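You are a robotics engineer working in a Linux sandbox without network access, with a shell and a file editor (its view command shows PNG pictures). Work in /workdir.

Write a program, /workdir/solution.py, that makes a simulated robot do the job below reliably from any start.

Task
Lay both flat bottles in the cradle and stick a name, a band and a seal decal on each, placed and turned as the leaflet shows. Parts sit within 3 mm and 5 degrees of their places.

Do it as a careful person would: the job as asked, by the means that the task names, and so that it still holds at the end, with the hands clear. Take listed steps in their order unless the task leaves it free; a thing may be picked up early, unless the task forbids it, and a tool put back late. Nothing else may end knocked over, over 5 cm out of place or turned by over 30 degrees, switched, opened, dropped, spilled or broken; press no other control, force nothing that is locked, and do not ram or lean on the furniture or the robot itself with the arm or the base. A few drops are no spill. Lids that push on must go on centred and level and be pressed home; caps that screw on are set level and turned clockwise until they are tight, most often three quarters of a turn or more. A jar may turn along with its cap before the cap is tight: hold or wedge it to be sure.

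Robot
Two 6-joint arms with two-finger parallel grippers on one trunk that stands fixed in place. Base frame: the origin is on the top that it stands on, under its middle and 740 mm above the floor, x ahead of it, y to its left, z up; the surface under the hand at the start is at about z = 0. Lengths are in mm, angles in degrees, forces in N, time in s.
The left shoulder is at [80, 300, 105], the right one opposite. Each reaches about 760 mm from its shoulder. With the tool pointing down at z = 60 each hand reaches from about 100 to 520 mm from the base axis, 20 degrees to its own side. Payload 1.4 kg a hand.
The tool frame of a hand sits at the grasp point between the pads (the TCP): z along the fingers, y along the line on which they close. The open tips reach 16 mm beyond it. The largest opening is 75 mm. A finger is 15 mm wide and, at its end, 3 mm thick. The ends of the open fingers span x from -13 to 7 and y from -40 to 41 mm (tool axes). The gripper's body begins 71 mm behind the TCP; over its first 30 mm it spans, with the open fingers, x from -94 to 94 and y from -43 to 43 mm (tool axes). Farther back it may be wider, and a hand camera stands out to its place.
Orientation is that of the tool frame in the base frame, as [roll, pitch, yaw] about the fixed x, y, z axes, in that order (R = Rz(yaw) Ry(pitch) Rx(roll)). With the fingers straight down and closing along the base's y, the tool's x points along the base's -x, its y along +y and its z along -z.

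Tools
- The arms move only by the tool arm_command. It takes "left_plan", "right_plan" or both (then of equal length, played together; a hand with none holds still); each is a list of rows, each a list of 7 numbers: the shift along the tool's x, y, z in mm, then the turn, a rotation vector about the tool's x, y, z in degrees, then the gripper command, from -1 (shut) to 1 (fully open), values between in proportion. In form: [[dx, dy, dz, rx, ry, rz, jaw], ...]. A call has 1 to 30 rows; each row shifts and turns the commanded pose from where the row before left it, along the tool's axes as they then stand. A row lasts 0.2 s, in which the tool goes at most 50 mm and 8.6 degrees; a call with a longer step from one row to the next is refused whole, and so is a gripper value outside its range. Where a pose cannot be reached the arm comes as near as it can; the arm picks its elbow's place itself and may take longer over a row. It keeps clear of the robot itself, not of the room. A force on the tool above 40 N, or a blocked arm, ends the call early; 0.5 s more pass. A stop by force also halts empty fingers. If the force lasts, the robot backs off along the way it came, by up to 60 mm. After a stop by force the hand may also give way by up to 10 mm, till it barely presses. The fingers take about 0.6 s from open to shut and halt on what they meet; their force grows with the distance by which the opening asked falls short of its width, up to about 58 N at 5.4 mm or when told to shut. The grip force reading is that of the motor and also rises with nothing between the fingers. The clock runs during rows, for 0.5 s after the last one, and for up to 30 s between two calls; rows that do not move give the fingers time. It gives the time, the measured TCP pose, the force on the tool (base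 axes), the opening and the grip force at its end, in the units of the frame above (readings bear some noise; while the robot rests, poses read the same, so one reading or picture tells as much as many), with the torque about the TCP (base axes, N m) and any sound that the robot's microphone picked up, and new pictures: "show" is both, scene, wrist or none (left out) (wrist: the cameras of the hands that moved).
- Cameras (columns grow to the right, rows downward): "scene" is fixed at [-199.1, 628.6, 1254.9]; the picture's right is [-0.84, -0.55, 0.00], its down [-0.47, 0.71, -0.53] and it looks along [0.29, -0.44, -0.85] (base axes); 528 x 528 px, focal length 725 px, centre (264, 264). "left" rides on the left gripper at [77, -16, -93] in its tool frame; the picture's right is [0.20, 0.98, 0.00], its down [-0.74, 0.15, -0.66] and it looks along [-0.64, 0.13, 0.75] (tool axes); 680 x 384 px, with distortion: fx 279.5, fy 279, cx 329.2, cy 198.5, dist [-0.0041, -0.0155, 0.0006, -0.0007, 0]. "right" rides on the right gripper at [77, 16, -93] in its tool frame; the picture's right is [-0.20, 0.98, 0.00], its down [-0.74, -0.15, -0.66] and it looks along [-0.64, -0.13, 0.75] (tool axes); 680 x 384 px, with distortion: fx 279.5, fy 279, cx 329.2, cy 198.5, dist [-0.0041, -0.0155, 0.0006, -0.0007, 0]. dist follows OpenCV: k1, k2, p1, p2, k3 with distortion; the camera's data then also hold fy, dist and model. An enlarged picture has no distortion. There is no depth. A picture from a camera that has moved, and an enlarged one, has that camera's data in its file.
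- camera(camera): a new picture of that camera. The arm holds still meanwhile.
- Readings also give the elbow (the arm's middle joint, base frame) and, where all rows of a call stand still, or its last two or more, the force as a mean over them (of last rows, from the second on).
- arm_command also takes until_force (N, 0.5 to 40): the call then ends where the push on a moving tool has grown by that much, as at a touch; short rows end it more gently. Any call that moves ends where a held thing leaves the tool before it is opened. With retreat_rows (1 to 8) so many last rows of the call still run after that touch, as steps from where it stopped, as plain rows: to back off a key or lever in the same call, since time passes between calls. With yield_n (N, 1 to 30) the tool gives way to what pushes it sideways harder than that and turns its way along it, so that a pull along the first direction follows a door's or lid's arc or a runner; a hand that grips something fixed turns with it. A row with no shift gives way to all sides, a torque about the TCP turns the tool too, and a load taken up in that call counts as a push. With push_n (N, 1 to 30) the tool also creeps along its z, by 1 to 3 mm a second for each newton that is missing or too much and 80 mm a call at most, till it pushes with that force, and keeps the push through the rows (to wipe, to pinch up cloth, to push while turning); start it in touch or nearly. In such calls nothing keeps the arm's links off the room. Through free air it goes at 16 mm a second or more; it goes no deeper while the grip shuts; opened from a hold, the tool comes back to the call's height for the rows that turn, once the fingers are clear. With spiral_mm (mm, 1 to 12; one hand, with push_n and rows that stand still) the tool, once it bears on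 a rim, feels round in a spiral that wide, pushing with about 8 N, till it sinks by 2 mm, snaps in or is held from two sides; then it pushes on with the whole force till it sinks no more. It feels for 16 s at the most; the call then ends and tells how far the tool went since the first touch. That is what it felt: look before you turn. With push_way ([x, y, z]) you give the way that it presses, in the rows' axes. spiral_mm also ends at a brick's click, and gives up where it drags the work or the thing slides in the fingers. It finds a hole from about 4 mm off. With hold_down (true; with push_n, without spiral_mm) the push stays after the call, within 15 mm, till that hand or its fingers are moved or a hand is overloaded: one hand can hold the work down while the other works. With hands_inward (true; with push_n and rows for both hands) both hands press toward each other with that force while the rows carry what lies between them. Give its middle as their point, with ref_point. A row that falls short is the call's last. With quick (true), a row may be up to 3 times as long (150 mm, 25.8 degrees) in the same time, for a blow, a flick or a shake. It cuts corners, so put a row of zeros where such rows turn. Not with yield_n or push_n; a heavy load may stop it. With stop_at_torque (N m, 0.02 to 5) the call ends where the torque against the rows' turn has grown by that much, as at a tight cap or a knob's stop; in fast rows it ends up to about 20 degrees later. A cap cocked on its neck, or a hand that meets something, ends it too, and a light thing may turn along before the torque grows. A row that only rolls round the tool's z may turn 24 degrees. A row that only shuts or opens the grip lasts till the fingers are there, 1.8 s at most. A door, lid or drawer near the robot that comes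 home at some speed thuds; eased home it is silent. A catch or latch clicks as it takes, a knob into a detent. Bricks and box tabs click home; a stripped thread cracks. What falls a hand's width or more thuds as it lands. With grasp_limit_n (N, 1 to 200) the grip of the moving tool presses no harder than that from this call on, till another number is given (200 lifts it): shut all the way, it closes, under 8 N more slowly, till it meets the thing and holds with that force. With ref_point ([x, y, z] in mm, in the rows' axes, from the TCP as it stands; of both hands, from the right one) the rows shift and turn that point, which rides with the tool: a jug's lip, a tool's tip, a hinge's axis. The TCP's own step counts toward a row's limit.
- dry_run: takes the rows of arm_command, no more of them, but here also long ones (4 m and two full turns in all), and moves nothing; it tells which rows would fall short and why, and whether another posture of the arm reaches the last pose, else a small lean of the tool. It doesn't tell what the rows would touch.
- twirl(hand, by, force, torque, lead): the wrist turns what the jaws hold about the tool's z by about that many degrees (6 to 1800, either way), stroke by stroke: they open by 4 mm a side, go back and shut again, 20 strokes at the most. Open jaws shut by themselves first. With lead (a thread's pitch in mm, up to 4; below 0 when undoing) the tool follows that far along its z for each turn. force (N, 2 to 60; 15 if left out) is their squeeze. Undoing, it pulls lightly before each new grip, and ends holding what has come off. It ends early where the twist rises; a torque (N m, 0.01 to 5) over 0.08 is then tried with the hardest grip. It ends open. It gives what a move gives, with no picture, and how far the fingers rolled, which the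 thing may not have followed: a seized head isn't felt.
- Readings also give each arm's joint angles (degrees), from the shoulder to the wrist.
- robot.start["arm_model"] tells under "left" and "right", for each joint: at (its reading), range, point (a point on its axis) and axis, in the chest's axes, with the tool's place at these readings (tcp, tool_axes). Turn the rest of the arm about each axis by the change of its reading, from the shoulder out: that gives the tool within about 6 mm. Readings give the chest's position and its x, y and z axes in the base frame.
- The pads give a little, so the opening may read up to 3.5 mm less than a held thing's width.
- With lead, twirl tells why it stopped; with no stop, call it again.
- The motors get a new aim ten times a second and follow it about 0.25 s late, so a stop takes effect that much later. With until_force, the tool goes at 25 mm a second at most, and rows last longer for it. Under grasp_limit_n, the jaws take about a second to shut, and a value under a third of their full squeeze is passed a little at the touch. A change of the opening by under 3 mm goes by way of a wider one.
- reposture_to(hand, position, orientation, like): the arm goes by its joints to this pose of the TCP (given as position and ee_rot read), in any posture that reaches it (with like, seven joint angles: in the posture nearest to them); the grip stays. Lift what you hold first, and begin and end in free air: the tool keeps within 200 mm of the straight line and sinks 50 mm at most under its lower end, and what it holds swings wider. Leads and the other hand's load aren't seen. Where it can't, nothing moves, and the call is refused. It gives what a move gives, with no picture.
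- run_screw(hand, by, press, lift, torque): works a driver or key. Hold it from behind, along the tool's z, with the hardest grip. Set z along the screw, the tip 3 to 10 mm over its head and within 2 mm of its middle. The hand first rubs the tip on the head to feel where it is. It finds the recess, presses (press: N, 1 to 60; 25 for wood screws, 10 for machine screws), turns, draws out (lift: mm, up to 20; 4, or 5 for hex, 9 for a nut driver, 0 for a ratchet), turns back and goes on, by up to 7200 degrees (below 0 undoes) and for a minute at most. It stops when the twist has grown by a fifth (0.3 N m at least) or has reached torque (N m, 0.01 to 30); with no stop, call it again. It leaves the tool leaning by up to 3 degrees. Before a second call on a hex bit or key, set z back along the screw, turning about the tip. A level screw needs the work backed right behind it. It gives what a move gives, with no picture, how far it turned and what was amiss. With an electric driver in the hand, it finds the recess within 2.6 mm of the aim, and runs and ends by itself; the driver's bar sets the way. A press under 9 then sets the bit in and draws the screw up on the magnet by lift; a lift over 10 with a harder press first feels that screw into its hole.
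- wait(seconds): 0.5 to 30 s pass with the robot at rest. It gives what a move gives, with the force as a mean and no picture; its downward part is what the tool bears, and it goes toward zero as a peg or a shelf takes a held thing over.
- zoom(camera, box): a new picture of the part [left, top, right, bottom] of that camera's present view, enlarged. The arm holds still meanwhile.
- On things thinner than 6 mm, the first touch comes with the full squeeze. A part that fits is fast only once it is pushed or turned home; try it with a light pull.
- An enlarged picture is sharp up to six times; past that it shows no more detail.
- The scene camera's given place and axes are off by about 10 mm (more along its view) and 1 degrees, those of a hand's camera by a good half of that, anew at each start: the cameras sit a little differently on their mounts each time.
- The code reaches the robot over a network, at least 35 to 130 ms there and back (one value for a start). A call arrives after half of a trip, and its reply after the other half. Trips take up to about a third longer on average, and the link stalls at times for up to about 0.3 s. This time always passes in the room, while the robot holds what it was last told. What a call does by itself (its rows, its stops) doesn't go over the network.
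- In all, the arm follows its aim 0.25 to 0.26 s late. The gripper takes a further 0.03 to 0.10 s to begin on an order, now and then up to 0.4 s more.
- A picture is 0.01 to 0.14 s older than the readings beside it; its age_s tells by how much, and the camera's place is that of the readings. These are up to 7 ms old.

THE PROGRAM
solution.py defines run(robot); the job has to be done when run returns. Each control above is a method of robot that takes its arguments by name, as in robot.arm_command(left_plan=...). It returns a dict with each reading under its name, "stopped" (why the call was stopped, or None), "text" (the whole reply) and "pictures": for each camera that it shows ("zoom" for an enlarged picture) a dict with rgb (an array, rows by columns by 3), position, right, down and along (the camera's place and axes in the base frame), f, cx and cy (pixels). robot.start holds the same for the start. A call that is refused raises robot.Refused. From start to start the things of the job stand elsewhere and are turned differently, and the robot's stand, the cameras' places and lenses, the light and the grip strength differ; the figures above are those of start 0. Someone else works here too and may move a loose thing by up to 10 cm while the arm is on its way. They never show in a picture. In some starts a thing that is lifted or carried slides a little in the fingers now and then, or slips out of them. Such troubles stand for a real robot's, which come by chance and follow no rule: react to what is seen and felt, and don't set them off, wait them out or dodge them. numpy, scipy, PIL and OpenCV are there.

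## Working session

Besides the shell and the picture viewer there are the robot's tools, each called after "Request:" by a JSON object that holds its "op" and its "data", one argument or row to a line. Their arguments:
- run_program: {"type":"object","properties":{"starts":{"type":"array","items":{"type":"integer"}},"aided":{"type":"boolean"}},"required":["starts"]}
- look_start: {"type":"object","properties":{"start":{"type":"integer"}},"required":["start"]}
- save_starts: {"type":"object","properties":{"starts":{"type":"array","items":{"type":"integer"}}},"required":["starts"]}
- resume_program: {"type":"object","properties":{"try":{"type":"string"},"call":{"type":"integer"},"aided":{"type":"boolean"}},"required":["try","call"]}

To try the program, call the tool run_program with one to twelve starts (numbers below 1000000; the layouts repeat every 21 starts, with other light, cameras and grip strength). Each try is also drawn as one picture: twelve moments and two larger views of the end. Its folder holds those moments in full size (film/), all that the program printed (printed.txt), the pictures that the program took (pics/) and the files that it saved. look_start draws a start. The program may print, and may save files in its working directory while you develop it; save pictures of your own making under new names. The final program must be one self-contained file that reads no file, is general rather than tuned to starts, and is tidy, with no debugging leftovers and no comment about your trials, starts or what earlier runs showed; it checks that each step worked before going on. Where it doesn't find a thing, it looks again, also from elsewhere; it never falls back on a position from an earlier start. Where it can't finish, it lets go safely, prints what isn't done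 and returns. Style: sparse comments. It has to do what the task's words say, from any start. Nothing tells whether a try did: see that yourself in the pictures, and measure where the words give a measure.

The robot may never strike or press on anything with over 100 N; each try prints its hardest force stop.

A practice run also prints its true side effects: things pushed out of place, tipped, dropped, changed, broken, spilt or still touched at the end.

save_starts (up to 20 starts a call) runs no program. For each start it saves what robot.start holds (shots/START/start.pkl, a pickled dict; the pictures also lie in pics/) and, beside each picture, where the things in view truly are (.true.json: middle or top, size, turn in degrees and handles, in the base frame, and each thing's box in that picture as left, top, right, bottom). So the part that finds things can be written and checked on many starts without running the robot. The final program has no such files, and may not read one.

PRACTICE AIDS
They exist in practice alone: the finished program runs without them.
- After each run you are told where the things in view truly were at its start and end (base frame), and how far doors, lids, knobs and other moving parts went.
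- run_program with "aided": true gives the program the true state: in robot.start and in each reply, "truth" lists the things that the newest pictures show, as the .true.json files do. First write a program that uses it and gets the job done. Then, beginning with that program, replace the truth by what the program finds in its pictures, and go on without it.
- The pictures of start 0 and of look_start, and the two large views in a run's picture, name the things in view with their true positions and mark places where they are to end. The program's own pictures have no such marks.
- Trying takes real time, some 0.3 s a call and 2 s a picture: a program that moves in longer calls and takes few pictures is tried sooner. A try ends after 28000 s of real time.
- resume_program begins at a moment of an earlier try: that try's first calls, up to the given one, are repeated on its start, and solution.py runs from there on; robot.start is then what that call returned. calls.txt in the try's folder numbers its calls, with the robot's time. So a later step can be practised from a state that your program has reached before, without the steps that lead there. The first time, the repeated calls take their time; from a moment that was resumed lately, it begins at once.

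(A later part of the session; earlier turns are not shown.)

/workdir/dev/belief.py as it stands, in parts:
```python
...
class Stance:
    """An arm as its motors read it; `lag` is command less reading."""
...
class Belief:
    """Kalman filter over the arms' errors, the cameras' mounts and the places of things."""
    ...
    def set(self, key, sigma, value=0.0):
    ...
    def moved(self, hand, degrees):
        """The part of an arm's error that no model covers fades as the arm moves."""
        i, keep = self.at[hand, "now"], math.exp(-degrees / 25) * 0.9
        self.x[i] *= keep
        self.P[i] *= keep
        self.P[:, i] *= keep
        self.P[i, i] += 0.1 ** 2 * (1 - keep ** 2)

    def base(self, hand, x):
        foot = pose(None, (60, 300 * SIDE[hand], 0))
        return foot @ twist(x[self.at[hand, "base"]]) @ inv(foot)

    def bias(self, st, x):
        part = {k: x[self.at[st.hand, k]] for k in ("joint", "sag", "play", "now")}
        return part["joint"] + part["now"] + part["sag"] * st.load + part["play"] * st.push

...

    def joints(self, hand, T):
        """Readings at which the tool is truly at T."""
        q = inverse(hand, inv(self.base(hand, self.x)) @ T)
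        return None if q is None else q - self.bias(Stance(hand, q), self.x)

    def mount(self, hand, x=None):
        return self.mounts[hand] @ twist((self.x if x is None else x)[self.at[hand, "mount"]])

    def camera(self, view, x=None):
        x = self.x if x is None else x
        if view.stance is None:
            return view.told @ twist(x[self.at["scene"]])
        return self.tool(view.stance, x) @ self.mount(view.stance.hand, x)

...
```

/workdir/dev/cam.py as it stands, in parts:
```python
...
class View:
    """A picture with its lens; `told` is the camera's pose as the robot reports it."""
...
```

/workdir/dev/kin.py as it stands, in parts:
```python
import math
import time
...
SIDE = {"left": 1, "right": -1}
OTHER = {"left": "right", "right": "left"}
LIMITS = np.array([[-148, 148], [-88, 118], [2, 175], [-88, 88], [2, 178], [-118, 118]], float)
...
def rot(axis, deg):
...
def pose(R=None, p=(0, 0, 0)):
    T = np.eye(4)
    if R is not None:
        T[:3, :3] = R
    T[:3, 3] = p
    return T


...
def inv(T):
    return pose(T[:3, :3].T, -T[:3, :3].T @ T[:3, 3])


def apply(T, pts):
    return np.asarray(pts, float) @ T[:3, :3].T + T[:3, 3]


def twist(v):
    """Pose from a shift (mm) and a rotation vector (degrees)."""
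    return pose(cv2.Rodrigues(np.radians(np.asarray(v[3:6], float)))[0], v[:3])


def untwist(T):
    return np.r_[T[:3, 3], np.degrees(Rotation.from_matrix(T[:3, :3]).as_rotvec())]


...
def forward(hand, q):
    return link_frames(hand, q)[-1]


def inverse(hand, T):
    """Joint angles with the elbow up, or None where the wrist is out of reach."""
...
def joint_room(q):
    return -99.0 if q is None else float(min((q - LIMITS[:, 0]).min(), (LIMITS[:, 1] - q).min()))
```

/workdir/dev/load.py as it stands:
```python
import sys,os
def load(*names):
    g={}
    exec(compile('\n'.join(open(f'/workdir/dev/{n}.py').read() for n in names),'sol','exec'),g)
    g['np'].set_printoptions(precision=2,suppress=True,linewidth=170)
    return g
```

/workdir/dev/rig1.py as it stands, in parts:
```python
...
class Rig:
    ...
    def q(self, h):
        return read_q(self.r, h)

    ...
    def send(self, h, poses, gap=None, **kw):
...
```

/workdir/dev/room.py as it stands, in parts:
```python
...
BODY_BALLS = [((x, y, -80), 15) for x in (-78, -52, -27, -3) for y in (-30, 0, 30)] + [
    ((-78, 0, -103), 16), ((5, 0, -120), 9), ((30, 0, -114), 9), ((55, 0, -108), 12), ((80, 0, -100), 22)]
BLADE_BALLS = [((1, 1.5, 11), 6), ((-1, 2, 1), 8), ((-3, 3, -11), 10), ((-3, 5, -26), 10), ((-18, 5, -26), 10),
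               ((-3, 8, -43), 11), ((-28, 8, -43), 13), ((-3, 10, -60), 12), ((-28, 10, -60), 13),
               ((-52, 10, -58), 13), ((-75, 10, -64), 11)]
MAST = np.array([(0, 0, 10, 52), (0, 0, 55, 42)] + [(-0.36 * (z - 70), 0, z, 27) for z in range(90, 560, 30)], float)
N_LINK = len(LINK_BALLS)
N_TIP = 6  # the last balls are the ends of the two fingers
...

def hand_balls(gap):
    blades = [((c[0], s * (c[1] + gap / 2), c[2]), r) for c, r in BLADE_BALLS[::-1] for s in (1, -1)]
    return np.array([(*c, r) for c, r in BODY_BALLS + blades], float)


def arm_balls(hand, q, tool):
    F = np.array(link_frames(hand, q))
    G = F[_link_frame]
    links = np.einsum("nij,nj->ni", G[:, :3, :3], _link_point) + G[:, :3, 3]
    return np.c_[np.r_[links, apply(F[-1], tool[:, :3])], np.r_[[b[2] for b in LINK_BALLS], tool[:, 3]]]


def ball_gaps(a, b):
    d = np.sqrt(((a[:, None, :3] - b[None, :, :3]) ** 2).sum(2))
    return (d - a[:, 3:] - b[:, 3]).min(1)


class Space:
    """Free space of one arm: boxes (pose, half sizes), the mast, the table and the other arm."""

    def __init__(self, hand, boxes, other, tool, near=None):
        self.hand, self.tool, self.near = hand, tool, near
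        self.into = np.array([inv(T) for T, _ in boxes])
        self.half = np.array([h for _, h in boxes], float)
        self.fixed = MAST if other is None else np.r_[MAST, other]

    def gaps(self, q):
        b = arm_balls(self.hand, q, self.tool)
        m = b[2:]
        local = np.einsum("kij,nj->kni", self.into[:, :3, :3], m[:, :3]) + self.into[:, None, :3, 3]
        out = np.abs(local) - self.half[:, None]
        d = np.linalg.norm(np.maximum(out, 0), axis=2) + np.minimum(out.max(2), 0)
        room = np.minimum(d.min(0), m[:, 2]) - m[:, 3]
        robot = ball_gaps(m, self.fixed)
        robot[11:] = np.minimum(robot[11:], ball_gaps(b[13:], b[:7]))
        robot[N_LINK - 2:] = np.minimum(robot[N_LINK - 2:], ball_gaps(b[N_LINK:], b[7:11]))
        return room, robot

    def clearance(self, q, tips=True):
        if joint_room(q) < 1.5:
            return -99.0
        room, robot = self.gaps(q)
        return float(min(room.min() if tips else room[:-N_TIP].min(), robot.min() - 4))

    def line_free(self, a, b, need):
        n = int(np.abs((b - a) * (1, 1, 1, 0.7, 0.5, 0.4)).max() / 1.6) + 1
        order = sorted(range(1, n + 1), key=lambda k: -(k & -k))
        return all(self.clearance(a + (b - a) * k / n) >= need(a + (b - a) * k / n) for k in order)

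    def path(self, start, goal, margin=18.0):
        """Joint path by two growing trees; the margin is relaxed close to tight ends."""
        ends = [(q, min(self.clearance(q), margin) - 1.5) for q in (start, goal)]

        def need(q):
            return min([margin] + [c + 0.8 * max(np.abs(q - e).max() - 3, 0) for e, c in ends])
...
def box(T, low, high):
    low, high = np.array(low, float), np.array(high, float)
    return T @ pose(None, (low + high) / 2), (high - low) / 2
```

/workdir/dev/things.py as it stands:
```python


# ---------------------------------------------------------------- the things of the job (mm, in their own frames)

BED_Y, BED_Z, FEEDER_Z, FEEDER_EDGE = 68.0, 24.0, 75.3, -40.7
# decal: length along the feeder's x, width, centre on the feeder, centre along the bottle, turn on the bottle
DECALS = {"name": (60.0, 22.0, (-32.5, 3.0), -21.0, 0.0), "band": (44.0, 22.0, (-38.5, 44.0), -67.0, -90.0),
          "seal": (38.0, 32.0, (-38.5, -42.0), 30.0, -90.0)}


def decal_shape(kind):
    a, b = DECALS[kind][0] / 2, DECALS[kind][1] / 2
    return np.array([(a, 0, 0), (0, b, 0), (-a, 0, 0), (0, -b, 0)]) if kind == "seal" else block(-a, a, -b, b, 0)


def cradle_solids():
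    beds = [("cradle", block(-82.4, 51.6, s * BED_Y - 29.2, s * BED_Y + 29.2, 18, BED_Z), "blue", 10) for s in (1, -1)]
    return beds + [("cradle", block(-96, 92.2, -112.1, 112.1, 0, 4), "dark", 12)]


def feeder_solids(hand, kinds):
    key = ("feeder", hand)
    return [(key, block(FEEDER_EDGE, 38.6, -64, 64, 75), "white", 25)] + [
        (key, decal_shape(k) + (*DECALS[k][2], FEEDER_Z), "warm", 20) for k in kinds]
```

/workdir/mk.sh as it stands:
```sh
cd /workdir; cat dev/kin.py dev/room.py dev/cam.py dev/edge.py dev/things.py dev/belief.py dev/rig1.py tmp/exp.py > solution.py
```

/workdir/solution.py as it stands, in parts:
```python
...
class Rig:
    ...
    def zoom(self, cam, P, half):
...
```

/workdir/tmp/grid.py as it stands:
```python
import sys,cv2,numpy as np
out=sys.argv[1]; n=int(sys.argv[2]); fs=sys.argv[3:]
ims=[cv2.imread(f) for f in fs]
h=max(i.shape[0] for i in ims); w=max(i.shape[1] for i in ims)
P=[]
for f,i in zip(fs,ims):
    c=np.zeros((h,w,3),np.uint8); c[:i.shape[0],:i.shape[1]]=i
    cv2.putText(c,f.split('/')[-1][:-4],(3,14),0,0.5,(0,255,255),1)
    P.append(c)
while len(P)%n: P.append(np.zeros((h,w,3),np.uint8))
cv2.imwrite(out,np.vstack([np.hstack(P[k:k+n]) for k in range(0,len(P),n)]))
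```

View /workdir/tmp/a.png

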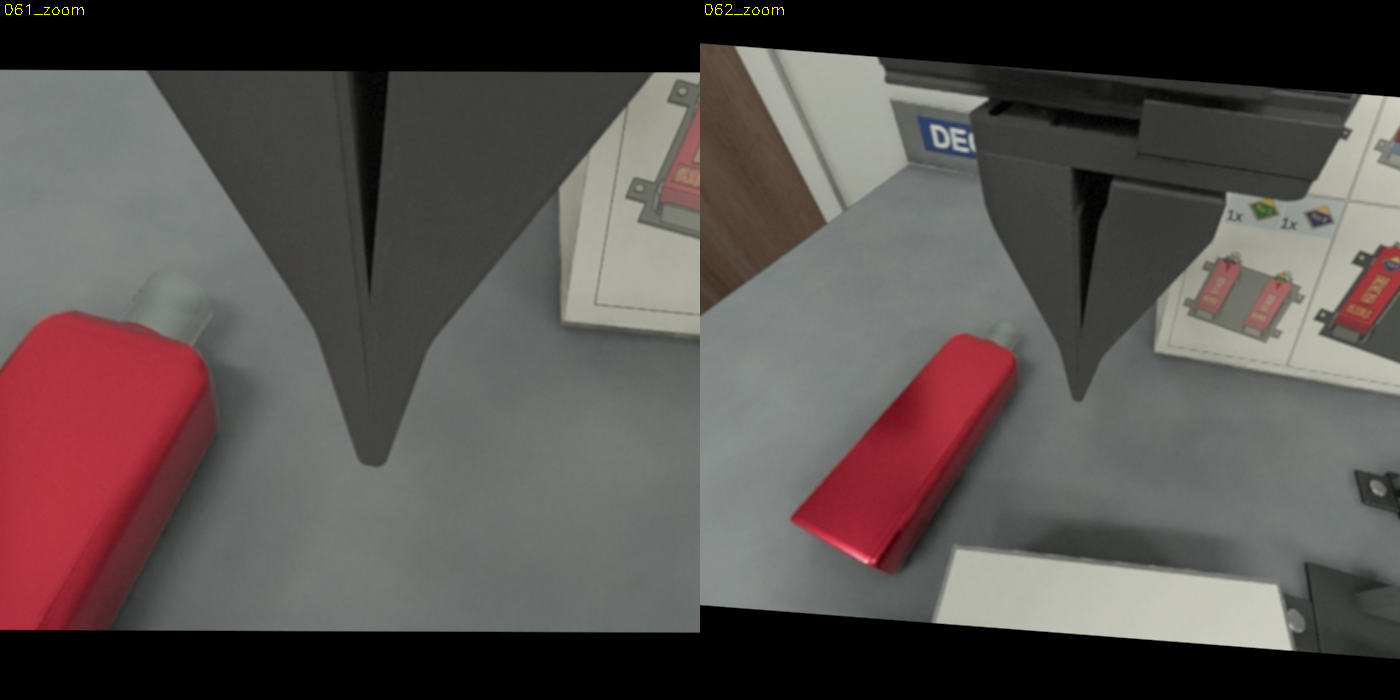

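```bash
cd /workdir && python3 -c "
import pickle,numpy as np
np.set_printoptions(precision=2,suppress=True,linewidth=170)
for s in (4,7):
    L=pickle.load(open(f'runs/024_start{s}/log.pkl','rb'))
    u=np.array([1,1,-1,1,1,1.])
    a=np.array(L['step']+L['back'])
    print(s)
    for r in a: print(((r[0]-a[0,0])*u)[0].round(2),(r[1]-a[0,0])*u,(r[2]-a[0,0])*u)
    a=np.array(L['dither']); print((a[:,0]-a[:,1])*u); print((a[:,0]-a[:,2])*u)
"; ls runs/015_start4/pics | grep png | tr '\n' ' '
```

```text
4
0.0 [-0.1  -0.84 -1.05 -0.81 -0.47 -0.39] [-0.38 -0.81 -0.77 -0.65 -0.51 -0.6 ]
0.1 [-0.09 -0.83 -1.03 -0.8  -0.47 -0.38] [-0.11 -0.52 -0.62 -0.55 -0.21 -0.25]
0.2 [-0.09 -0.82 -1.02 -0.79 -0.47 -0.38] [-0.08 -0.52 -0.63 -0.61 -0.2  -0.22]
0.3 [ 0.1  -0.18 -0.35 -0.18 -0.2   0.  ] [-0.08 -0.51 -0.61 -0.6  -0.2  -0.22]
0.4 [ 0.11 -0.02 -0.3  -0.18 -0.22 -0.04] [ 0.27 -0.33 -0.53 -0.46  0.08  0.17]
0.5 [ 0.2  -0.01 -0.32 -0.21 -0.2  -0.  ] [ 0.28 -0.31 -0.52 -0.46  0.08  0.18]
0.6 [ 0.2  -0.01 -0.32 -0.21 -0.2  -0.  ] [ 0.32 -0.05 -0.21 -0.41  0.09  0.22]
0.7 [0.6  0.21 0.04 0.13 0.32 0.39] [ 0.4  -0.05 -0.21 -0.41  0.1   0.29]
0.8 [0.6  0.21 0.04 0.13 0.32 0.39] [ 0.5   0.02 -0.07 -0.15  0.25  0.53]
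0.9 [0.72 0.22 0.02 0.1  0.39 0.51] [0.67 0.24 0.19 0.11 0.24 0.51]
1.0 [0.72 0.22 0.02 0.1  0.39 0.51] [0.67 0.24 0.21 0.12 0.24 0.51]
0.85 [0.71 0.29 0.19 0.26 0.35 0.54] [0.63 0.42 0.33 0.11 0.25 0.52]
0.7 [0.69 0.29 0.21 0.22 0.4  0.52] [0.63 0.37 0.33 0.26 0.24 0.51]
0.55 [0.69 0.29 0.21 0.22 0.4  0.52] [0.52 0.5  0.66 0.36 0.24 0.5 ]
0.4 [0.49 0.26 0.24 0.23 0.26 0.38] [0.49 0.5  0.63 0.33 0.18 0.48]
0.25 [0.49 0.26 0.24 0.23 0.28 0.43] [0.39 0.42 0.58 0.31 0.13 0.48]
0.1 [0.47 0.19 0.17 0.17 0.28 0.41] [0.39 0.42 0.58 0.31 0.18 0.47]
-0.05 [0.33 0.21 0.2  0.23 0.31 0.32] [0.3  0.41 0.51 0.29 0.19 0.49]
-0.2 [0.1  0.25 0.22 0.23 0.1  0.29] [0.29 0.45 0.63 0.33 0.18 0.43]
-0.35 [ 0.01  0.15 -0.29 -0.19  0.14 -0.09] [0.02 0.4  0.31 0.2  0.01 0.02]
-0.5 [-0.18  0.12 -0.34 -0.21  0.1  -0.23] [-0.2   0.32  0.21  0.2  -0.08 -0.19]
-0.65 [-0.18  0.12 -0.39 -0.21  0.1  -0.23] [-0.28  0.16 -0.23 -0.04 -0.13 -0.17]
-0.8 [-0.48  0.06 -0.39 -0.3  -0.16 -0.61] [-0.41  0.17 -0.22 -0.04 -0.14 -0.2 ]
-0.95 [-0.58 -0.19 -0.58 -0.29 -0.16 -0.61] [-0.8  -0.16 -0.66 -0.45 -0.65 -0.59]
-1.1 [-0.71 -0.32 -0.68 -0.46 -0.29 -0.79] [-0.8  -0.17 -0.69 -0.46 -0.6  -0.58]
[[-0.17  0.04  0.22 -0.04 -0.17 -0.04]
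 [-0.03  0.02  0.6   0.18 -0.04  0.05]
 [-0.07 -0.03  0.23  0.14 -0.1  -0.18]
 [-0.06 -0.19  0.29 -0.03 -0.2   0.04]]
[[-0.1  -0.15  0.11 -0.06  0.01  0.13]
 [ 0.02 -0.1   0.24  0.15  0.03  0.15]
 [-0.09 -0.02  0.4   0.05 -0.08  0.24]
 [ 0.01 -0.05  0.44  0.17 -0.17 -0.09]]
7
0.0 [-0.11 -1.1  -1.46 -1.06 -0.3  -0.3 ] [-0.32 -1.01 -1.01 -0.7  -0.54 -0.45]
0.1 [-0.07 -1.11 -1.41 -1.05 -0.34 -0.26] [-0.12 -0.9  -0.95 -0.7  -0.51 -0.31]
0.2 [ 0.12 -0.33 -0.53 -0.5  -0.29  0.07] [ 0.   -0.5  -0.52 -0.41 -0.2  -0.05]
0.3 [ 0.12 -0.34 -0.55 -0.51 -0.29  0.07] [ 0.04 -0.5  -0.5  -0.4  -0.19  0.03]
0.4 [ 0.2  -0.33 -0.53 -0.5  -0.28  0.1 ] [ 0.22 -0.47 -0.47 -0.41 -0.18  0.16]
0.5 [ 0.23 -0.2  -0.46 -0.46 -0.2   0.23] [ 0.23 -0.27 -0.44 -0.17  0.13  0.41]
0.6 [ 0.43 -0.17 -0.38 -0.36  0.2   0.51] [ 0.32  0.02 -0.15 -0.17  0.07  0.4 ]
0.7 [ 0.43 -0.16 -0.38 -0.37  0.15  0.51] [ 0.42 -0.   -0.18 -0.12  0.11  0.6 ]
0.8 [ 0.68 -0.12 -0.38 -0.36  0.21  0.61] [0.41 0.34 0.44 0.45 0.09 0.5 ]
0.9 [ 0.62 -0.17 -0.36 -0.34  0.21  0.6 ] [0.6  0.33 0.41 0.43 0.2  0.59]
1.0 [0.73 0.22 0.05 0.24 0.51 0.66] [0.6  0.34 0.44 0.44 0.2  0.54]
0.85 [ 0.69  0.16 -0.01  0.18  0.4   0.57] [0.6  0.34 0.44 0.44 0.2  0.59]
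0.7 [ 0.69  0.16 -0.01  0.18  0.4   0.57] [0.61 0.37 0.49 0.57 0.2  0.59]
0.55 [0.59 0.18 0.22 0.29 0.35 0.57] [0.6  0.4  0.69 0.69 0.2  0.53]
0.4 [0.58 0.18 0.22 0.29 0.31 0.61] [0.51 0.31 0.58 0.48 0.14 0.49]
0.25 [0.41 0.19 0.23 0.29 0.29 0.55] [0.48 0.3  0.56 0.46 0.15 0.52]
0.1 [0.4  0.17 0.21 0.29 0.3  0.53] [0.49 0.3  0.57 0.46 0.15 0.53]
-0.05 [0.39 0.12 0.19 0.28 0.33 0.42] [0.42 0.31 0.56 0.45 0.14 0.5 ]
-0.2 [ 0.01  0.08 -0.14  0.08  0.22  0.16] [ 0.04  0.31  0.52  0.41 -0.09  0.32]
-0.35 [ 0.06  0.1  -0.2   0.1   0.17  0.16] [-0.1   0.34  0.55  0.36 -0.1   0.24]
-0.5 [ 0.    0.09 -0.21  0.1   0.17  0.15] [-0.1   0.19 -0.13 -0.02 -0.07 -0.09]
-0.65 [-0.18  0.08 -0.24 -0.23  0.01 -0.22] [-0.22  0.2  -0.21 -0.11 -0.11 -0.31]
-0.8 [-0.2   0.08 -0.21 -0.19 -0.   -0.29] [-0.27  0.   -0.51 -0.32 -0.09 -0.26]
-0.95 [-0.2   0.08 -0.23 -0.2  -0.   -0.29] [-0.27 -0.01 -0.53 -0.32 -0.09 -0.26]
-1.1 [-0.52 -0.33 -0.69 -0.51 -0.21 -0.6 ] [-0.79 -0.48 -1.13 -0.9  -0.75 -0.86]
[[-0.1   0.03  0.11  0.   -0.08 -0.07]
 [ 0.05  0.08  0.21 -0.02 -0.03  0.12]
 [ 0.04  0.17  0.59  0.4  -0.03 -0.07]
 [-0.09  0.21  0.46  0.03 -0.22  0.15]]
[[-0.3   0.1   0.21 -0.02 -0.36 -0.21]
 [-0.04 -0.16  0.47  0.24  0.07  0.14]
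 [-0.1   0.22  0.51  0.21 -0.15  0.13]
 [-0.04  0.12  0.33  0.15 -0.01  0.01]]
129_zoom.png 132_right.png 135_left.png 138_zoom.png 139_zoom.png 140_right.png 145_zoom.png 148_zoom.png 151_zoom.png 156_zoom.png 160_zoom.png 165_zoom.png 169_zoom.png 171_zoom.png 173_zoom.png 176_zoom.png 178_zoom.png 179_zoom.png 
```

```bash
cd /workdir && cat > tmp/exp.py <<'E'
def run(robot):
    import pickle
    np.set_printoptions(precision=2,suppress=True,linewidth=170)
    rig=Rig(robot); h='left'
    q0=np.array([5,10,80,70,90,0.])
    rig.send(h,[forward(h,rig.q(h)+(q0-rig.q(h))*k/8) for k in range(1,9)])
    u=np.array([1,1,-1,1,1,1.])
    def rp(q):
        T=forward(h,q); t=rig.r['t']
        rig.r=robot.reposture_to(hand=h,position=[float(x) for x in T[:3,3]],orientation=[float(x) for x in Rotation.from_matrix(T[:3,:3]).as_euler('xyz',degrees=True)],like=[float(x) for x in np.insert(q,2,0)])
        rig.cmd[h]=T
        print(((q-q0)*u)[0].round(2),(rig.q(h)-q0)*u,round(rig.r['t']-t,1))
    rp(q0-2*u); print(rig.r['text'])
    for k in list(range(-8,8))+list(range(7,-14,-2)): rp(q0+0.1*k*u)
    rig.send(h,[rig.cmd[h]]*2); print((rig.q(h)-q0)*u)
    print('single joints by rows')
    for j in (1,3,4):
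        e=q0.copy(); e[j]-=2
        rig.send(h,[forward(h,e)]*2); e[j]+=1.5; rig.send(h,[forward(h,e)]*2)
        for k in range(10):
            e[j]+=0.1; rig.send(h,[forward(h,e)]*2); print(j,(e-q0)[j].round(2),rig.q(h)-q0)
E
sh mk.sh; python3 tmp/grid.py tmp/a.png 2 runs/015_start4/pics/{135_left,139_zoom,179_zoom,169_zoom}.png
```

```text
(no output)
```

Request:
{"op": "run_program", "data": {
  "starts": [4],
  "aided": true
}}

```text
start 4: the program ran to its end; ended at 59 s after 66 calls; force stops 0; side effects: none; picture: runs/025_start4/film.png
truly, at the start (base frame, mm): flat red bottle middle [314.0, 345.0, 17.0], turned -78.0 degrees; band decal middle [194.0, 223.0, 75.0], turned -4.0 degrees; name decal middle [197.0, 182.0, 75.0], turned -94.0 degrees; blue seal decal middle [187.0, 138.0, 75.0], turned -4.0 degrees; flat red bottle middle [270.0, -455.0, 17.0], turned -71.0 degrees; band decal middle [266.0, -183.0, 75.0], turned -7.0 degrees; name decal middle [267.0, -225.0, 75.0], turned -97.0 degrees; green seal decal middle [255.0, -269.0, 75.0], turned -7.0 degrees; decal feeder middle [299.0, -232.0, 38.0], turned -97.0 degrees; name decal carton middle [560.0, -390.0, 35.0], turned -87.0 degrees; decal feeder middle [229.0, 176.0, 38.0], turned -94.0 degrees; leaflet middle [512.0, -58.0, 133.0], turned -87.0 degrees; decal squeegee middle [315.0, -60.0, 30.0], turned -90.0 degrees; seal decal carton middle [550.0, -565.0, 35.0], turned -95.0 degrees
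truly, at the end (base frame, mm): flat red bottle middle [314.0, 345.0, 17.0], turned -78.0 degrees; blue seal decal middle [187.0, 138.0, 75.0], turned -4.0 degrees; flat red bottle middle [270.0, -455.0, 17.0], turned -71.0 degrees; band decal middle [266.0, -183.0, 75.0], turned -7.0 degrees; name decal middle [267.0, -225.0, 75.0], turned -97.0 degrees; green seal decal middle [255.0, -269.0, 75.0], turned -7.0 degrees; decal feeder middle [299.0, -232.0, 38.0], turned -97.0 degrees; name decal carton middle [560.0, -390.0, 35.0], turned -87.0 degrees; decal feeder middle [229.0, 176.0, 38.0], turned -94.0 degrees; leaflet middle [512.0, -58.0, 133.0], turned -87.0 degrees; decal squeegee middle [315.0, -60.0, 30.0], turned -90.0 degrees; seal decal carton middle [550.0, -565.0, 35.0], turned -95.0 degrees
5 -1.15 -1.   -0.79] 0.7
-0.5 [-0.72 -1.11 -1.36 -1.14 -1.1  -0.74] 0.8
-0.4 [-0.72 -1.1  -1.34 -1.13 -1.1  -0.74] 0.7
-0.3 [-0.59 -1.11 -1.31 -1.15 -1.   -0.57] 0.8
-0.2 [-0.31 -0.92 -0.96 -0.89 -0.51 -0.3 ] 0.7
-0.1 [-0.39 -0.79 -0.88 -0.59 -0.62 -0.33] 0.8
0.0 [-0.32 -0.73 -0.81 -0.57 -0.61 -0.3 ] 0.8
0.1 [-0.32 -0.73 -0.76 -0.57 -0.61 -0.3 ] 0.7
0.2 [-0.12 -0.12 -0.19 -0.02 -0.34 -0.21] 0.8
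0.3 [ 0.01 -0.13 -0.2   0.03 -0.29  0.01] 0.7
0.4 [ 0.01 -0.13 -0.2   0.03 -0.29  0.01] 0.8
0.5 [ 0.12 -0.13 -0.22  0.02 -0.29  0.07] 0.7
0.6 [0.39 0.22 0.12 0.3  0.22 0.38] 0.8
0.7 [0.52 0.21 0.12 0.31 0.24 0.51] 0.7
0.7 [0.52 0.21 0.12 0.31 0.24 0.51] 0.8
0.5 [0.51 0.23 0.15 0.32 0.24 0.5 ] 0.7
0.3 [0.21 0.25 0.17 0.31 0.1  0.3 ] 0.8
0.1 [0.2  0.2  0.11 0.26 0.1  0.29] 0.7
-0.1 [ 0.18  0.16 -0.04 -0.09  0.09  0.27] 0.8
-0.3 [-0.04  0.13 -0.07 -0.1   0.07  0.16] 0.7
-0.5 [-0.01  0.13 -0.07 -0.1   0.13  0.18] 0.8
-0.7 [-0.29  0.07 -0.17 -0.24  0.08 -0.33] 0.8
-0.9 [-0.58 -0.2  -0.62 -0.42 -0.23 -0.71] 0.7
-1.1 [-0.83 -0.22 -0.61 -0.44 -0.33 -0.7 ] 0.8
-1.3 [-1.13 -0.58 -1.03 -0.84 -1.04 -1.  ] 0.7
[-1.12 -0.59 -1.04 -0.85 -0.98 -0.99]
single joints by rows
1 -0.4 [-0.29 -1.04  0.56 -0.32 -0.4  -0.23]
1 -0.3 [-0.29 -1.02  0.55 -0.33 -0.4  -0.23]
1 -0.2 [-0.29 -1.02  0.55 -0.33 -0.4  -0.23]
1 -0.1 [-0.29 -1.02  0.55 -0.33 -0.4  -0.23]
1 -0.0 [-0.3  -0.67  0.51 -0.28 -0.5  -0.29]
1 0.1 [-0.3  -0.61  0.49 -0.28 -0.5  -0.29]
1 0.2 [-0.3  -0.61  0.51 -0.29 -0.5  -0.29]
1 0.3 [-0.27 -0.27  0.51 -0.24 -0.39 -0.22]
1 0.4 [-0.3  -0.27  0.51 -0.29 -0.45 -0.24]
1 0.5 [-0.29 -0.27  0.51 -0.29 -0.45 -0.23]
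3 -0.4 [-0.11 -0.17  0.27 -0.7  -0.29 -0.21]
3 -0.3 [-0.11 -0.17  0.2  -0.68 -0.29 -0.26]
3 -0.2 [-0.1  -0.17  0.2  -0.68 -0.29 -0.2 ]
3 -0.1 [-0.17 -0.17  0.19 -0.67 -0.29 -0.26]
3 -0.0 [-0.17 -0.17  0.19 -0.67 -0.29 -0.26]
3 0.1 [-0.1  -0.19  0.25 -0.5  -0.3  -0.24]
3 0.2 [-0.1  -0.19  0.25 -0.5  -0.3  -0.24]
3 0.3 [-0.17 -0.19  0.3  -0.5  -0.29 -0.26]
3 0.4 [-0.1  -0.18  0.19 -0.31 -0.29 -0.2 ]
3 0.5 [-0.19 -0.22  0.26  0.06 -0.3  -0.23]
4 -0.4 [-0.08 -0.13  0.09  0.09 -0.71 -0.07]
4 -0.3 [-0.07 -0.13  0.09  0.09 -0.71 -0.07]
4 -0.2 [-0.07 -0.13  0.09  0.09 -0.71 -0.07]
4 -0.1 [-0.07 -0.13  0.09  0.09 -0.71 -0.07]
4 -0.0 [-0.1  -0.13  0.08  0.09 -0.52 -0.09]
4 0.1 [-0.1  -0.13  0.03  0.09 -0.52 -0.09]
4 0.2 [-0.19 -0.12  0.08  0.09 -0.51 -0.08]
4 0.3 [-0.02 -0.18  0.07  0.1  -0.33 -0.12]
4 0.4 [-0.1  -0.13  0.11  0.08 -0.37 -0.09]
4 0.5 [-0.1  -0.12  0.09  0.08 -0.1   0.05]
```

View /workdir/tmp/a.png

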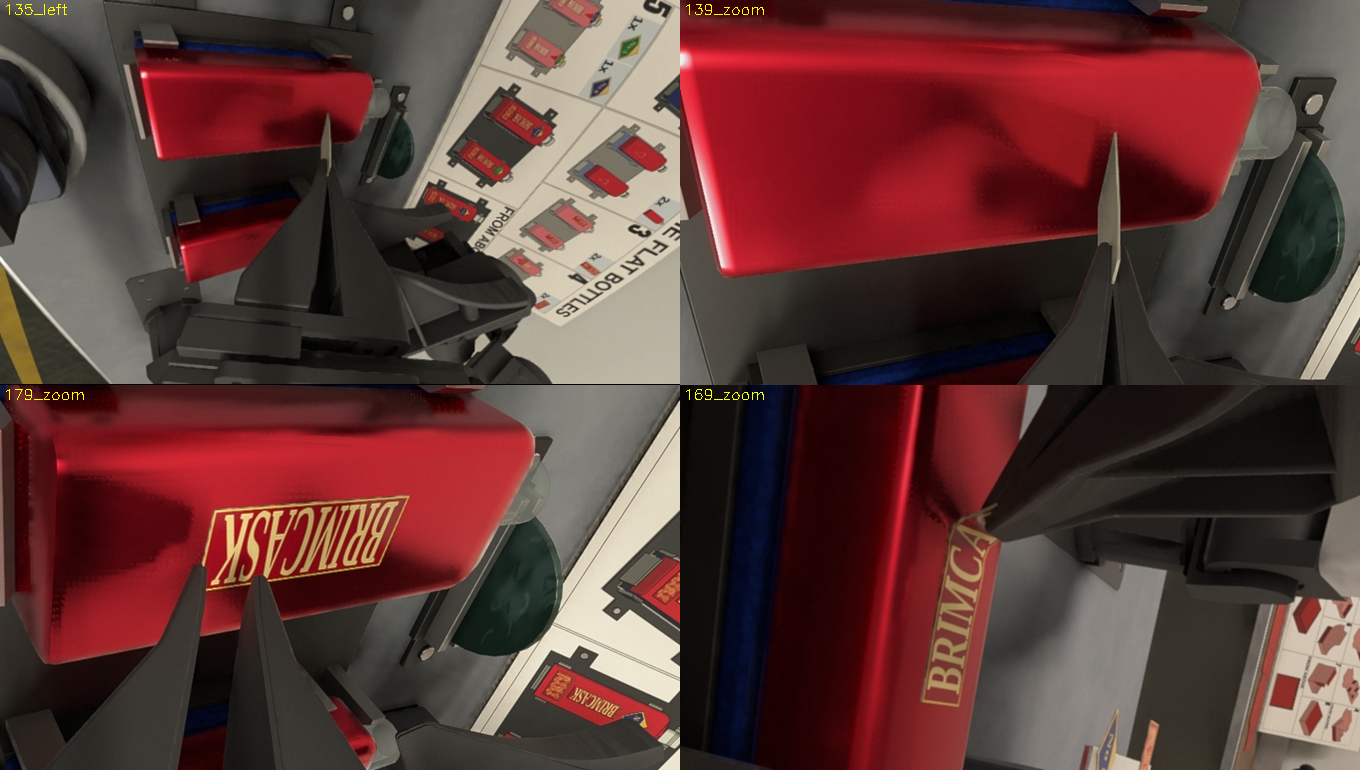

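```bash
cd /workdir && cat tmp/d2.py; python3 - <<'E'
import pickle,json
d=pickle.load(open('shots/4/start.pkl','rb'))
print({k:(type(v).__name__) for k,v in d.items()})
print({k:v for k,v in d['pictures']['left'].items() if k!='rgb'})
print(json.load(open('runs/015_start4/pics/179_zoom.json')))
print(json.load(open('runs/015_start4/pics/135_left.json')))
print(json.load(open('shots/4/pics/000_scene.true.json'))['things'][:5])
E
grep -h -o "dry_run.*" runs/012_start4/calls.txt | head -2 | cut -c1-300; sed -n '/^def run/,$p' runs/012_start4/solution.py
```

```text
import sys; sys.path.insert(0,'dev')
from load import load; globals().update(load('kin','room'))
import pickle,re,collections
np.set_printoptions(precision=1,suppress=True,linewidth=170)
D=pickle.load(open('runs/012_start4/dry.pkl','rb'))
tool=hand_balls(15)
def pair(a,b):
    d=np.sqrt(((a[:,None,:3]-b[None,:,:3])**2).sum(2))-a[:,3:]-b[:,3]
    i,j=np.unravel_index(d.argmin(),d.shape); return d[i,j],i,j
def best(h,q,qo):
    b=arm_balls(h,q,tool); o=arm_balls(OTHER[h],qo,tool)
    g=pair(b[2:],MAST); c=[(g[0],'mast',g[1]+2,g[2])]
    g=pair(b[13:],b[:7]); c.append((g[0],'own',g[1]+13,g[2]))
    g=pair(b[N_LINK:],b[7:11]); c.append((g[0],'fore',g[1]+N_LINK,g[2]+7))
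    g=pair(b,o); c.append((g[0],'arm',g[1],g[2]))
    return min(c)
R=collections.defaultdict(list)
for h,kind,qs,k,t,qo in D:
    if k is None:
        g=min(best(h,q,qo) for q in qs); R[g[1],'ok'].append((round(g[0]),int(g[2]),int(g[3])))
    else:
        g=best(h,qs[k],qo); g0=best(h,qs[k-1],qo)
        R[g[1],'fail'].append((round(g[0]),round(g0[0]),int(g[2]),int(g[3]),h[0],'A' if 'other arm' in t else 'B' if 'body' in t else '?'))
for k,v in R.items():
    print(k,len(v)); print(sorted(v,reverse=True)[:60] if k[1]=='fail' else sorted(v)[:30])
for i,b in enumerate(tool): print(i+N_LINK,b,end='; ')
{'stopped': 'NoneType', 'text': 'str', 't': 'float', 'left_position': 'list', 'left_ee_rot': 'list', 'left_ft_force': 'list', 'left_moment': 'list', 'left_finger_gap': 'float', 'left_gripper_force': 'float', 'left_joint angles': 'list', 'left_elbow': 'list', 'right_position': 'list', 'right_ee_rot': 'list', 'right_ft_force': 'list', 'right_moment': 'list', 'right_finger_gap': 'float', 'right_gripper_force': 'float', 'right_joint angles': 'list', 'right_elbow': 'list', 'chest position': 'list', 'chest axes': 'list', 'pictures': 'dict', 'arm_model': 'dict'}
{'position': array([320.7, 279.5, 212. ]), 'right': array([-0.2043,  0.9788, -0.0102]), 'down': array([0.7453, 0.1623, 0.6467]), 'along': array([ 0.6346,  0.1246, -0.7628]), 'f': 279.5, 'cx': 329.2, 'cy': 198.5, 'fy': 279.0, 'dist': array([-0.0041, -0.0155,  0.0006, -0.0007,  0.    ]), 'model': 'radial', 'age_s': 0.032}
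{'position': [51.3, 84.5, 167.2], 'right': [0.8727, 0.1608, 0.4611], 'down': [-0.2065, -0.7341, 0.6468], 'along': [0.4425, -0.6597, -0.6074], 'f': 640.5, 'cx': 233.8, 'cy': 275.2, 'age_s': 0.015}
{'position': [92.4, 89.1, 219.1], 'right': [0.8796, 0.1567, 0.4491], 'down': [-0.1999, -0.7348, 0.6481], 'along': [0.4316, -0.6599, -0.615], 'f': 279.5, 'cx': 329.2, 'cy': 198.5, 'fy': 279.0, 'dist': [-0.0041, -0.0155, 0.0006, -0.0007, 0], 'model': 'radial', 'age_s': 0.04}
[{'name': 'flat red bottle', 'centre': [314.0, 345.0, 17.0], 'size': [58.0, 34.0, 174.0], 'yaw': -78.0, 'tilt': 90, 'foot_top_z': [0.0, 34.0], 'box': [57, 377, 161, 440]}, {'name': 'band decal', 'centre': [194.0, 223.0, 75.0], 'size': [44.0, 22.0, 0.0], 'yaw': -4.0, 'tilt': 0, 'foot_top_z': [75.0, 76.0], 'box': [202, 360, 217, 375]}, {'name': 'name decal', 'centre': [197.0, 182.0, 75.0], 'size': [22.0, 60.0, 0.0], 'yaw': -94.0, 'tilt': 0, 'foot_top_z': [75.0, 76.0], 'box': [197, 334, 233, 362]}, {'name': 'blue seal decal', 'centre': [187.0, 138.0, 75.0], 'size': [38.0, 32.0, 0.0], 'yaw': -4.0, 'tilt': 0, 'foot_top_z': [75.0, 76.0], 'box': [226, 324, 243, 337]}, {'name': 'flat red bottle', 'centre': [270.0, -455.0, 17.0], 'size': [58.0, 34.0, 174.0], 'yaw': -71.0, 'tilt': 90, 'foot_top_z': [0.0, 34.0], 'box': [309, 120, 376, 153]}]
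dry_run
dry_run
def run(robot):
    import pickle,re
    np.set_printoptions(precision=2,suppress=True,linewidth=170)
    rig=Rig(robot); setup_truth(rig,robot.start['truth']); B=rig.belief
    rng=np.random.default_rng(1); out=[]
    def probe(h,qs):
        A=rig.cmd[h]; rows=[]
        for q in qs:
            T=forward(h,q); rows.append([float(x) for x in untwist(inv(A)@T)]+[rig.gap[h]/37.5-1]); A=T
        t=robot.dry_run(**{h+'_plan':rows})['text']
        m=re.search(r'\(row (\d+)',t)
        return (int(m.group(1))-1 if m else None),t
    def gaps(h,q,kind):
        o=OTHER[h]; b=arm_balls(h,q,hand_balls(rig.gap[h]))
        if kind=='arm': return ball_gaps(b,arm_balls(o,rig.q(o),hand_balls(rig.gap[o]))).min()
        return min(ball_gaps(b[2:],MAST).min(),ball_gaps(b[13:],b[:7]).min(),ball_gaps(b[N_LINK:],b[7:11]).min())
    rig.send('left',[rig.cmd['left']],gap=15); rig.send('right',[rig.cmd['right']],gap=15)
    for h,kind,N in (('left','self',220),('right','self',120),('left','arm',160)):
        if kind=='arm': rig.travel('right',inverse('right',pose(rot('z',60)@rot('y',165),(200,-70,130))))
        rig.travel(h,np.array([35,-10,110,60,90,0.]))
        q0=inverse(h,rig.cmd[h]); n=0
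        while n<N:
            R=rot('z',rng.uniform(-180,180))@rot('y',180-rng.uniform(0,60))@rot('z',rng.uniform(-180,180))
            p=(rng.uniform(20,300),SIDE[h]*rng.uniform(-120,400),rng.uniform(60,150))
            q=inverse(h,pose(R,p))
            if joint_room(q)<3 or not -35<gaps(h,q,kind)<-8: continue
            ts=np.linspace(0,1,41); g=np.array([min(gaps(h,q0+(q-q0)*t,k) for k in ('self','arm')) for t in ts])
            t0=ts[np.argmax(g<45)]
            if g[0]<45: t0=0.2
            ts=np.r_[np.linspace(0,t0,9)[1:],np.linspace(t0,1,23)[1:]]
            qs=[q0+(q-q0)*t for t in ts]
            k,t=probe(h,qs); n+=1
            out.append((h,kind,qs,k,t,rig.q(OTHER[h])))
            if n<8: print(k,t[-200:],None if k is None else round(gaps(h,qs[k],kind),1))
    pickle.dump(out,open('dry.pkl','wb'))
```

```bash
cd /workdir && mkdir -p old && cp -r dev old/dev1 && python3 - <<'E'
import re
s=open('dev/room.py').read()
a=s.index('class Space:'); b=s.index('    def line_free')
new='''class Space:
    """Free space of one arm among boxes (pose, half sizes), the mast, the table and the other arm."""

    def __init__(self, hand, boxes, other, tool, base=np.eye(4), bias=np.zeros(6)):
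        self.hand, self.tool, self.base, self.bias = hand, tool, base, bias
        self.into = np.array([inv(T) for T, _ in boxes])
        self.half = np.array([h for _, h in boxes], float)
        self.fixed = np.r_[MAST, other]

    def room_gaps(self, q):
        b = arm_balls(self.hand, q + self.bias, self.tool)[2:]
        p = apply(self.base, b[:, :3])
        out = np.abs(p @ self.into[:, :3, :3].transpose(0, 2, 1) + self.into[:, None, :3, 3]) - self.half[:, None]
        d = np.linalg.norm(np.maximum(out, 0), axis=2) + np.minimum(out.max(2), 0)
        return np.minimum(d.min(0), p[:, 2]) - b[:, 3]

    def robot_gaps(self, q):
        b = arm_balls(self.hand, q, self.tool)
        gaps = ball_gaps(b[2:], self.fixed)
        gaps[11:] = np.minimum(gaps[11:], ball_gaps(b[13:], b[:7]))
        gaps[N_LINK - 2:] = np.minimum(gaps[N_LINK - 2:], ball_gaps(b[N_LINK:], b[7:11]))
        return gaps

    def clearance(self, q, tips=True):
        if joint_room(q) < 1.5:
            return -99.0
        room = self.room_gaps(q)
        return float(min(room.min() if tips else room[:-N_TIP].min(), self.robot_gaps(q).min() - 4))

'''
s=s[:a]+new+s[b:]
s=s.replace("((-78, 0, -103), 16), ((5, 0, -120), 9), ((30, 0, -114), 9), ((55, 0, -108), 12), ((80, 0, -100), 22)]","((-78, 0, -103), 16), ((5, 0, -120), 9), ((30, -6, -114), 9), ((55, -12, -108), 11), ((82, -17, -100), 19)]")
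s=s.replace('''def hand_balls(gap):
    blades = [((c[0], s * (c[1] + gap / 2), c[2]), r) for c, r in BLADE_BALLS[::-1] for s in (1, -1)]
    return np.array([(*c, r) for c, r in BODY_BALLS + blades], float)''','''def hand_balls(hand, gap):
    blades = [(c[0], s * (c[1] + gap / 2), c[2], r) for c, r in BLADE_BALLS[::-1] for s in (1, -1)]
    return np.array([(c[0], c[1] * SIDE[hand], c[2], r) for c, r in BODY_BALLS] + blades, float)''')
open('dev/room.py','w').write(s)
s=open('dev/belief.py').read()
s=s.replace('''    def joints(self, hand, T):
        """Readings at which the tool is truly at T."""
        q = inverse(hand, inv(self.base(hand, self.x)) @ T)
        return None if q is None else q - self.bias(Stance(hand, q), self.x)''','''    def joints(self, hand, T, lag=np.zeros(6)):
        """Readings at which the tool is truly at T."""
        q = inverse(hand, inv(self.base(hand, self.x)) @ T)
        return None if q is None else q - self.bias(Stance(hand, q, lag), self.x)''')
open('dev/belief.py','w').write(s)
E
cat > dev/move.py <<'E'


# ---------------------------------------------------------------- moving the arms

TIP = np.array([0.5, 0.0, 16.0])
SLACK = np.array([0.3, 0.75, 0.52, 0.55, 0.5, 0.38])  # how far each joint trails its command
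DROOP = np.array([0.0, -0.05, -0.22, 0.0, -0.08, 0.0])
JOINT_SETS = [list(c) for n in (1, 2, 3, 4, 6) for c in itertools.combinations(range(6), n)]


class Trouble(Exception):
    pass


def read_pose(reply, hand):
    R = Rotation.from_euler("xyz", reply[hand + "_ee_rot"], degrees=True).as_matrix()
    return pose(R, reply[hand + "_position"])


def read_joints(reply, hand):
    q = np.delete(np.array(reply[hand + "_joint angles"], float), 2)
    solved = inverse(hand, read_pose(reply, hand))
    return q if solved is None or np.abs(solved - q).max() > 0.5 else (q + solved) / 2


def tip_error(now, goal):
    turn = untwist(pose(goal[:3, :3] @ now[:3, :3].T))[3:]
    return np.r_[apply(goal, TIP) - apply(now, TIP), turn]


def shifted(T, x=0.0, y=0.0, z=0.0):
    return pose(None, (x, y, z)) @ T


class Arms:
    """Keeps track of both arms' commands and brings the tools to true poses."""

    def __init__(self, robot):
        self.robot, self.reply = robot, robot.start
        self.cmd = {h: self.q(h) for h in SIDE}
        self.gap = {h: self.opening(h) for h in SIDE}
        self.adrift = set(SIDE)
        self.lens = {h: View(robot.start["pictures"][h]) for h in SIDE}
        self.belief = Belief({h: inv(read_pose(self.reply, h)) @ self.lens[h].told for h in SIDE})

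    def q(self, h):
        return read_joints(self.reply, h)

    def opening(self, h):
        return self.reply[h + "_finger_gap"]

    def stance(self, h):
        return Stance(h, self.q(h), self.cmd[h] - self.q(h), self.opening(h))

    def tool(self, h):
        return self.belief.tool(self.stance(h))

    def rows(self, h, start, plan, gaps):
        poses = [forward(h, q) for q in [start, *plan]]
        return [[*map(float, untwist(inv(a) @ b)), float(min(1.0, g / 37.5 - 1))]
                for a, b, g in zip(poses, poses[1:], gaps)]

    def send(self, h, plan, gaps=None, **options):
        """Plays joint commands, one a row; tells whether the arm went through with them."""
        gaps = [self.gap[h]] * len(plan) if gaps is None else gaps
        before, done = self.q(h), True
        for k in range(0, len(plan), 30):
            rows = self.rows(h, self.cmd[h], plan[k:k + 30], gaps[k:k + 30])
            self.reply = self.robot.arm_command(**{h + "_plan": rows}, **options)
            self.cmd[h], self.gap[h] = plan[k + len(rows) - 1], gaps[k + len(rows) - 1]
            if self.reply["stopped"] or "out of reach" in self.reply["text"]:
                note("stopped:", self.reply["stopped"] or self.reply["text"][:400])
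                self.cmd[h], done = self.q(h), False
                self.adrift.add(h)
                break
        self.belief.moved(h, np.abs(self.q(h) - before).max())
        return done

    def grip(self, h, gap, **options):
        self.send(h, [self.cmd[h]], [gap], **options)

    def resync(self, h):
        """Rows are relative, so after a stop the command is set anew as an absolute pose."""
        T = forward(h, self.cmd[h])
        angles = Rotation.from_matrix(T[:3, :3]).as_euler("xyz", degrees=True)
        try:
            self.reply = self.robot.reposture_to(hand=h, position=T[:3, 3].tolist(), orientation=angles.tolist(),
                                                 like=np.insert(self.cmd[h], 2, 0).tolist())
            self.adrift.discard(h)
        except self.robot.Refused:
            pass

    def follow(self, h, way, mm=35.0):
        """Goes along a path that is straight in the joints."""
        plan = []
        for a, b in zip(way, way[1:]):
            n = int(np.abs(b - a).max() / 8) + 1
            while True:
                qs = [a + (b - a) * k / n for k in range(1, n + 1)]
                steps = np.array(self.rows(h, a, qs, [0] * n))
                if (np.linalg.norm(steps[:, :3], axis=1).max() < mm
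                        and np.linalg.norm(steps[:, 3:6], axis=1).max() < 8.2):
                    break
                n += 1
            plan += qs
        done = self.send(h, plan + plan[-1:])
        if done and h in self.adrift:
            self.resync(h)
        return done

    def glide(self, h, targets, mm=5.0, gaps=None, **options):
        """Goes in straight lines through true poses, each joint led by its slack. Gaps: one for each pose."""
        A, at, cmd, plan = self.tool(h), self.q(h), self.cmd[h], []
        for T in targets:
            v = untwist(inv(A) @ T)
            n = 1 if gaps else int(max(np.linalg.norm(v[:3]) / mm, np.linalg.norm(v[3:]) / 4)) + 1
            for k in range(1, n + 1):
                q = self.belief.joints(h, A @ twist(v * k / n), cmd - at)
                if joint_room(q) < 0.3 or np.abs(q - at).max() > 25:
                    raise Trouble("a pose is out of reach")
                moving = np.abs(q - at) > 0.15
                cmd = np.where(moving, q + np.sign(q - at) * SLACK * 0.9 + DROOP, cmd)
                at = np.where(moving, q, at)
                plan.append(np.clip(cmd, LIMITS[:, 0] + 0.3, LIMITS[:, 1] - 0.3))
            A = T
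        if gaps:
            return self.send(h, plan + plan[-1:], [self.gap[h], *gaps], **options)
        return self.send(h, plan + plan[-1:], **options)

    def settle(self, h, T, tol=0.9, tries=8):
        """Nudges as few joints as will do, since each one moves in small jerks. Gives the tip's distance."""
        weight = np.array([1, 1, 1, 0.55, 0.55, 0.55])
        for left in range(tries, -1, -1):
            miss = tip_error(self.tool(h), T)
            off = np.linalg.norm(miss[:3])
            if not left or off > 15 or (off < tol and np.linalg.norm(miss[3:]) < 1.5):
                note("  settle", tries - left, miss.round(1))
                return off
            q, best = self.q(h), (np.inf, None)
            J = np.array([tip_error(forward(h, q), forward(h, q + e * 0.01)) * 100 * weight for e in np.eye(6)]).T
            for joints in JOINT_SETS:
                A, step = J[:, joints], np.zeros(6)
                step[joints] = np.linalg.solve(A.T @ A + 0.05 * np.eye(len(joints)), A.T @ (miss * weight))
                cost = np.sum((J @ step - miss * weight) ** 2) + 0.13 ** 2 * np.sum(A ** 2)
                if cost < best[0] and np.abs(step[joints]).min() > 0.12 and joint_room(q + step) > 1.1:
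                    best = cost, step
            if best[1] is None:
                return off
            step, lag = best[1], self.cmd[h] - q - DROOP
            lead = np.maximum(SLACK * 0.9, np.sign(step) * lag - 0.5 * np.abs(step)) * np.sign(step)
            cmd = q + DROOP + np.where(step != 0, step + lead, np.clip(lag, -0.6 * SLACK, 0.6 * SLACK))
            if not self.send(h, [cmd, cmd]):
                return off

    def reach(self, h, T, mm=5.0, tol=0.9, tries=8):
        if not self.glide(h, [T], mm):
            raise Trouble("the %s arm was stopped" % h)
        return self.settle(h, T, tol, tries)
E
sed -i 's/^import math$/import itertools\nimport math/' dev/kin.py
cat > dev/devtools.py <<'E'


def note(*a):
    print(*a)


def dump(name, obj):
    import pickle
    pickle.dump(obj, open(name + ".pkl", "wb"))


np.set_printoptions(precision=2, suppress=True, linewidth=170)
E
cat > tmp/exp.py <<'E'
def view_pose(A, h, sp, target, dist, rng, clear=28, steep=0.9):
    best, q0, M = None, A.q(h), A.belief.mount(h)
    for _ in range(1500):
        R = rot("z", rng.uniform(-180, 180)) @ rot("y", 180 - rng.uniform(0, 50)) @ rot("z", rng.uniform(-180, 180))
        d = R @ M[:3, :3] @ np.array([0, -0.25, 0.97])
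        if d[2] > -steep: continue
        q = A.belief.joints(h, pose(R, target - d * dist - R @ M[:3, 3]))
        if joint_room(q) < 5: continue
        cost = np.abs(q - q0).max() + 200 * d[2]
        if (best is None or cost < best[0]) and sp.clearance(q) > clear: best = cost, q
    return None if best is None else best[1]

PARK=np.array([-50,-15,85,70,90,0.])
def run(robot):
    A=Arms(robot); rng=np.random.default_rng(0); data=[]
    boxes=[box(np.eye(4),(60,-600,0),(700,600,85)),box(pose(rot('y',27),(345,0,0)),(0,-420,-20),(100,420,300))]
    def space(h): o=OTHER[h]; return Space(h,boxes,arm_balls(o,A.q(o),hand_balls(o,75)),hand_balls(h,75))
    def go(h,q): A.follow(h,space(h).path(A.cmd[h],q,25))
    def shot(h,tag,box=None):
        r=robot.camera(camera=h) if box is None else robot.zoom(camera=h,box=box)
        data.append((tag,h,A.q(h),A.cmd[h]-A.q(h),A.opening(h),r['pictures'][h if box is None else 'zoom'],r.get('truth')))
    for h in SIDE:
        A.glide(h,[shifted(A.tool(h),-50,0,60),shifted(A.tool(h),-80,0,100)],25)
        go(h,PARK)
    for h in SIDE:
        s=SIDE[h]
        for tg,dist in (((240,400*s,0),400),((230,220*s,0),420),((230,20*s,0),400)):
            q=view_pose(A,h,space(h),np.array(tg,float),dist,rng); print(q)
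            go(h,q); shot(h,'survey')
        T=A.tool(h)
        for k in range(4):
            T=shifted(T,*rng.normal(size=3)*6); A.reach(h,T)
        for g in (75,30,0):
            A.grip(h,g); shot(h,'finger',[200,90,530,276])
        A.grip(h,75)
        go(h,PARK)
    dump('data',dict(data=data,mounts=A.belief.mounts,truth=robot.start.get('truth')))
E
cat > mk.sh <<'E'
cd /workdir; cat dev/kin.py dev/room.py dev/cam.py dev/edge.py dev/things.py dev/belief.py dev/move.py $EXTRA dev/devtools.py tmp/exp.py > solution.py
E
sh mk.sh
```

```text
(no output)
```

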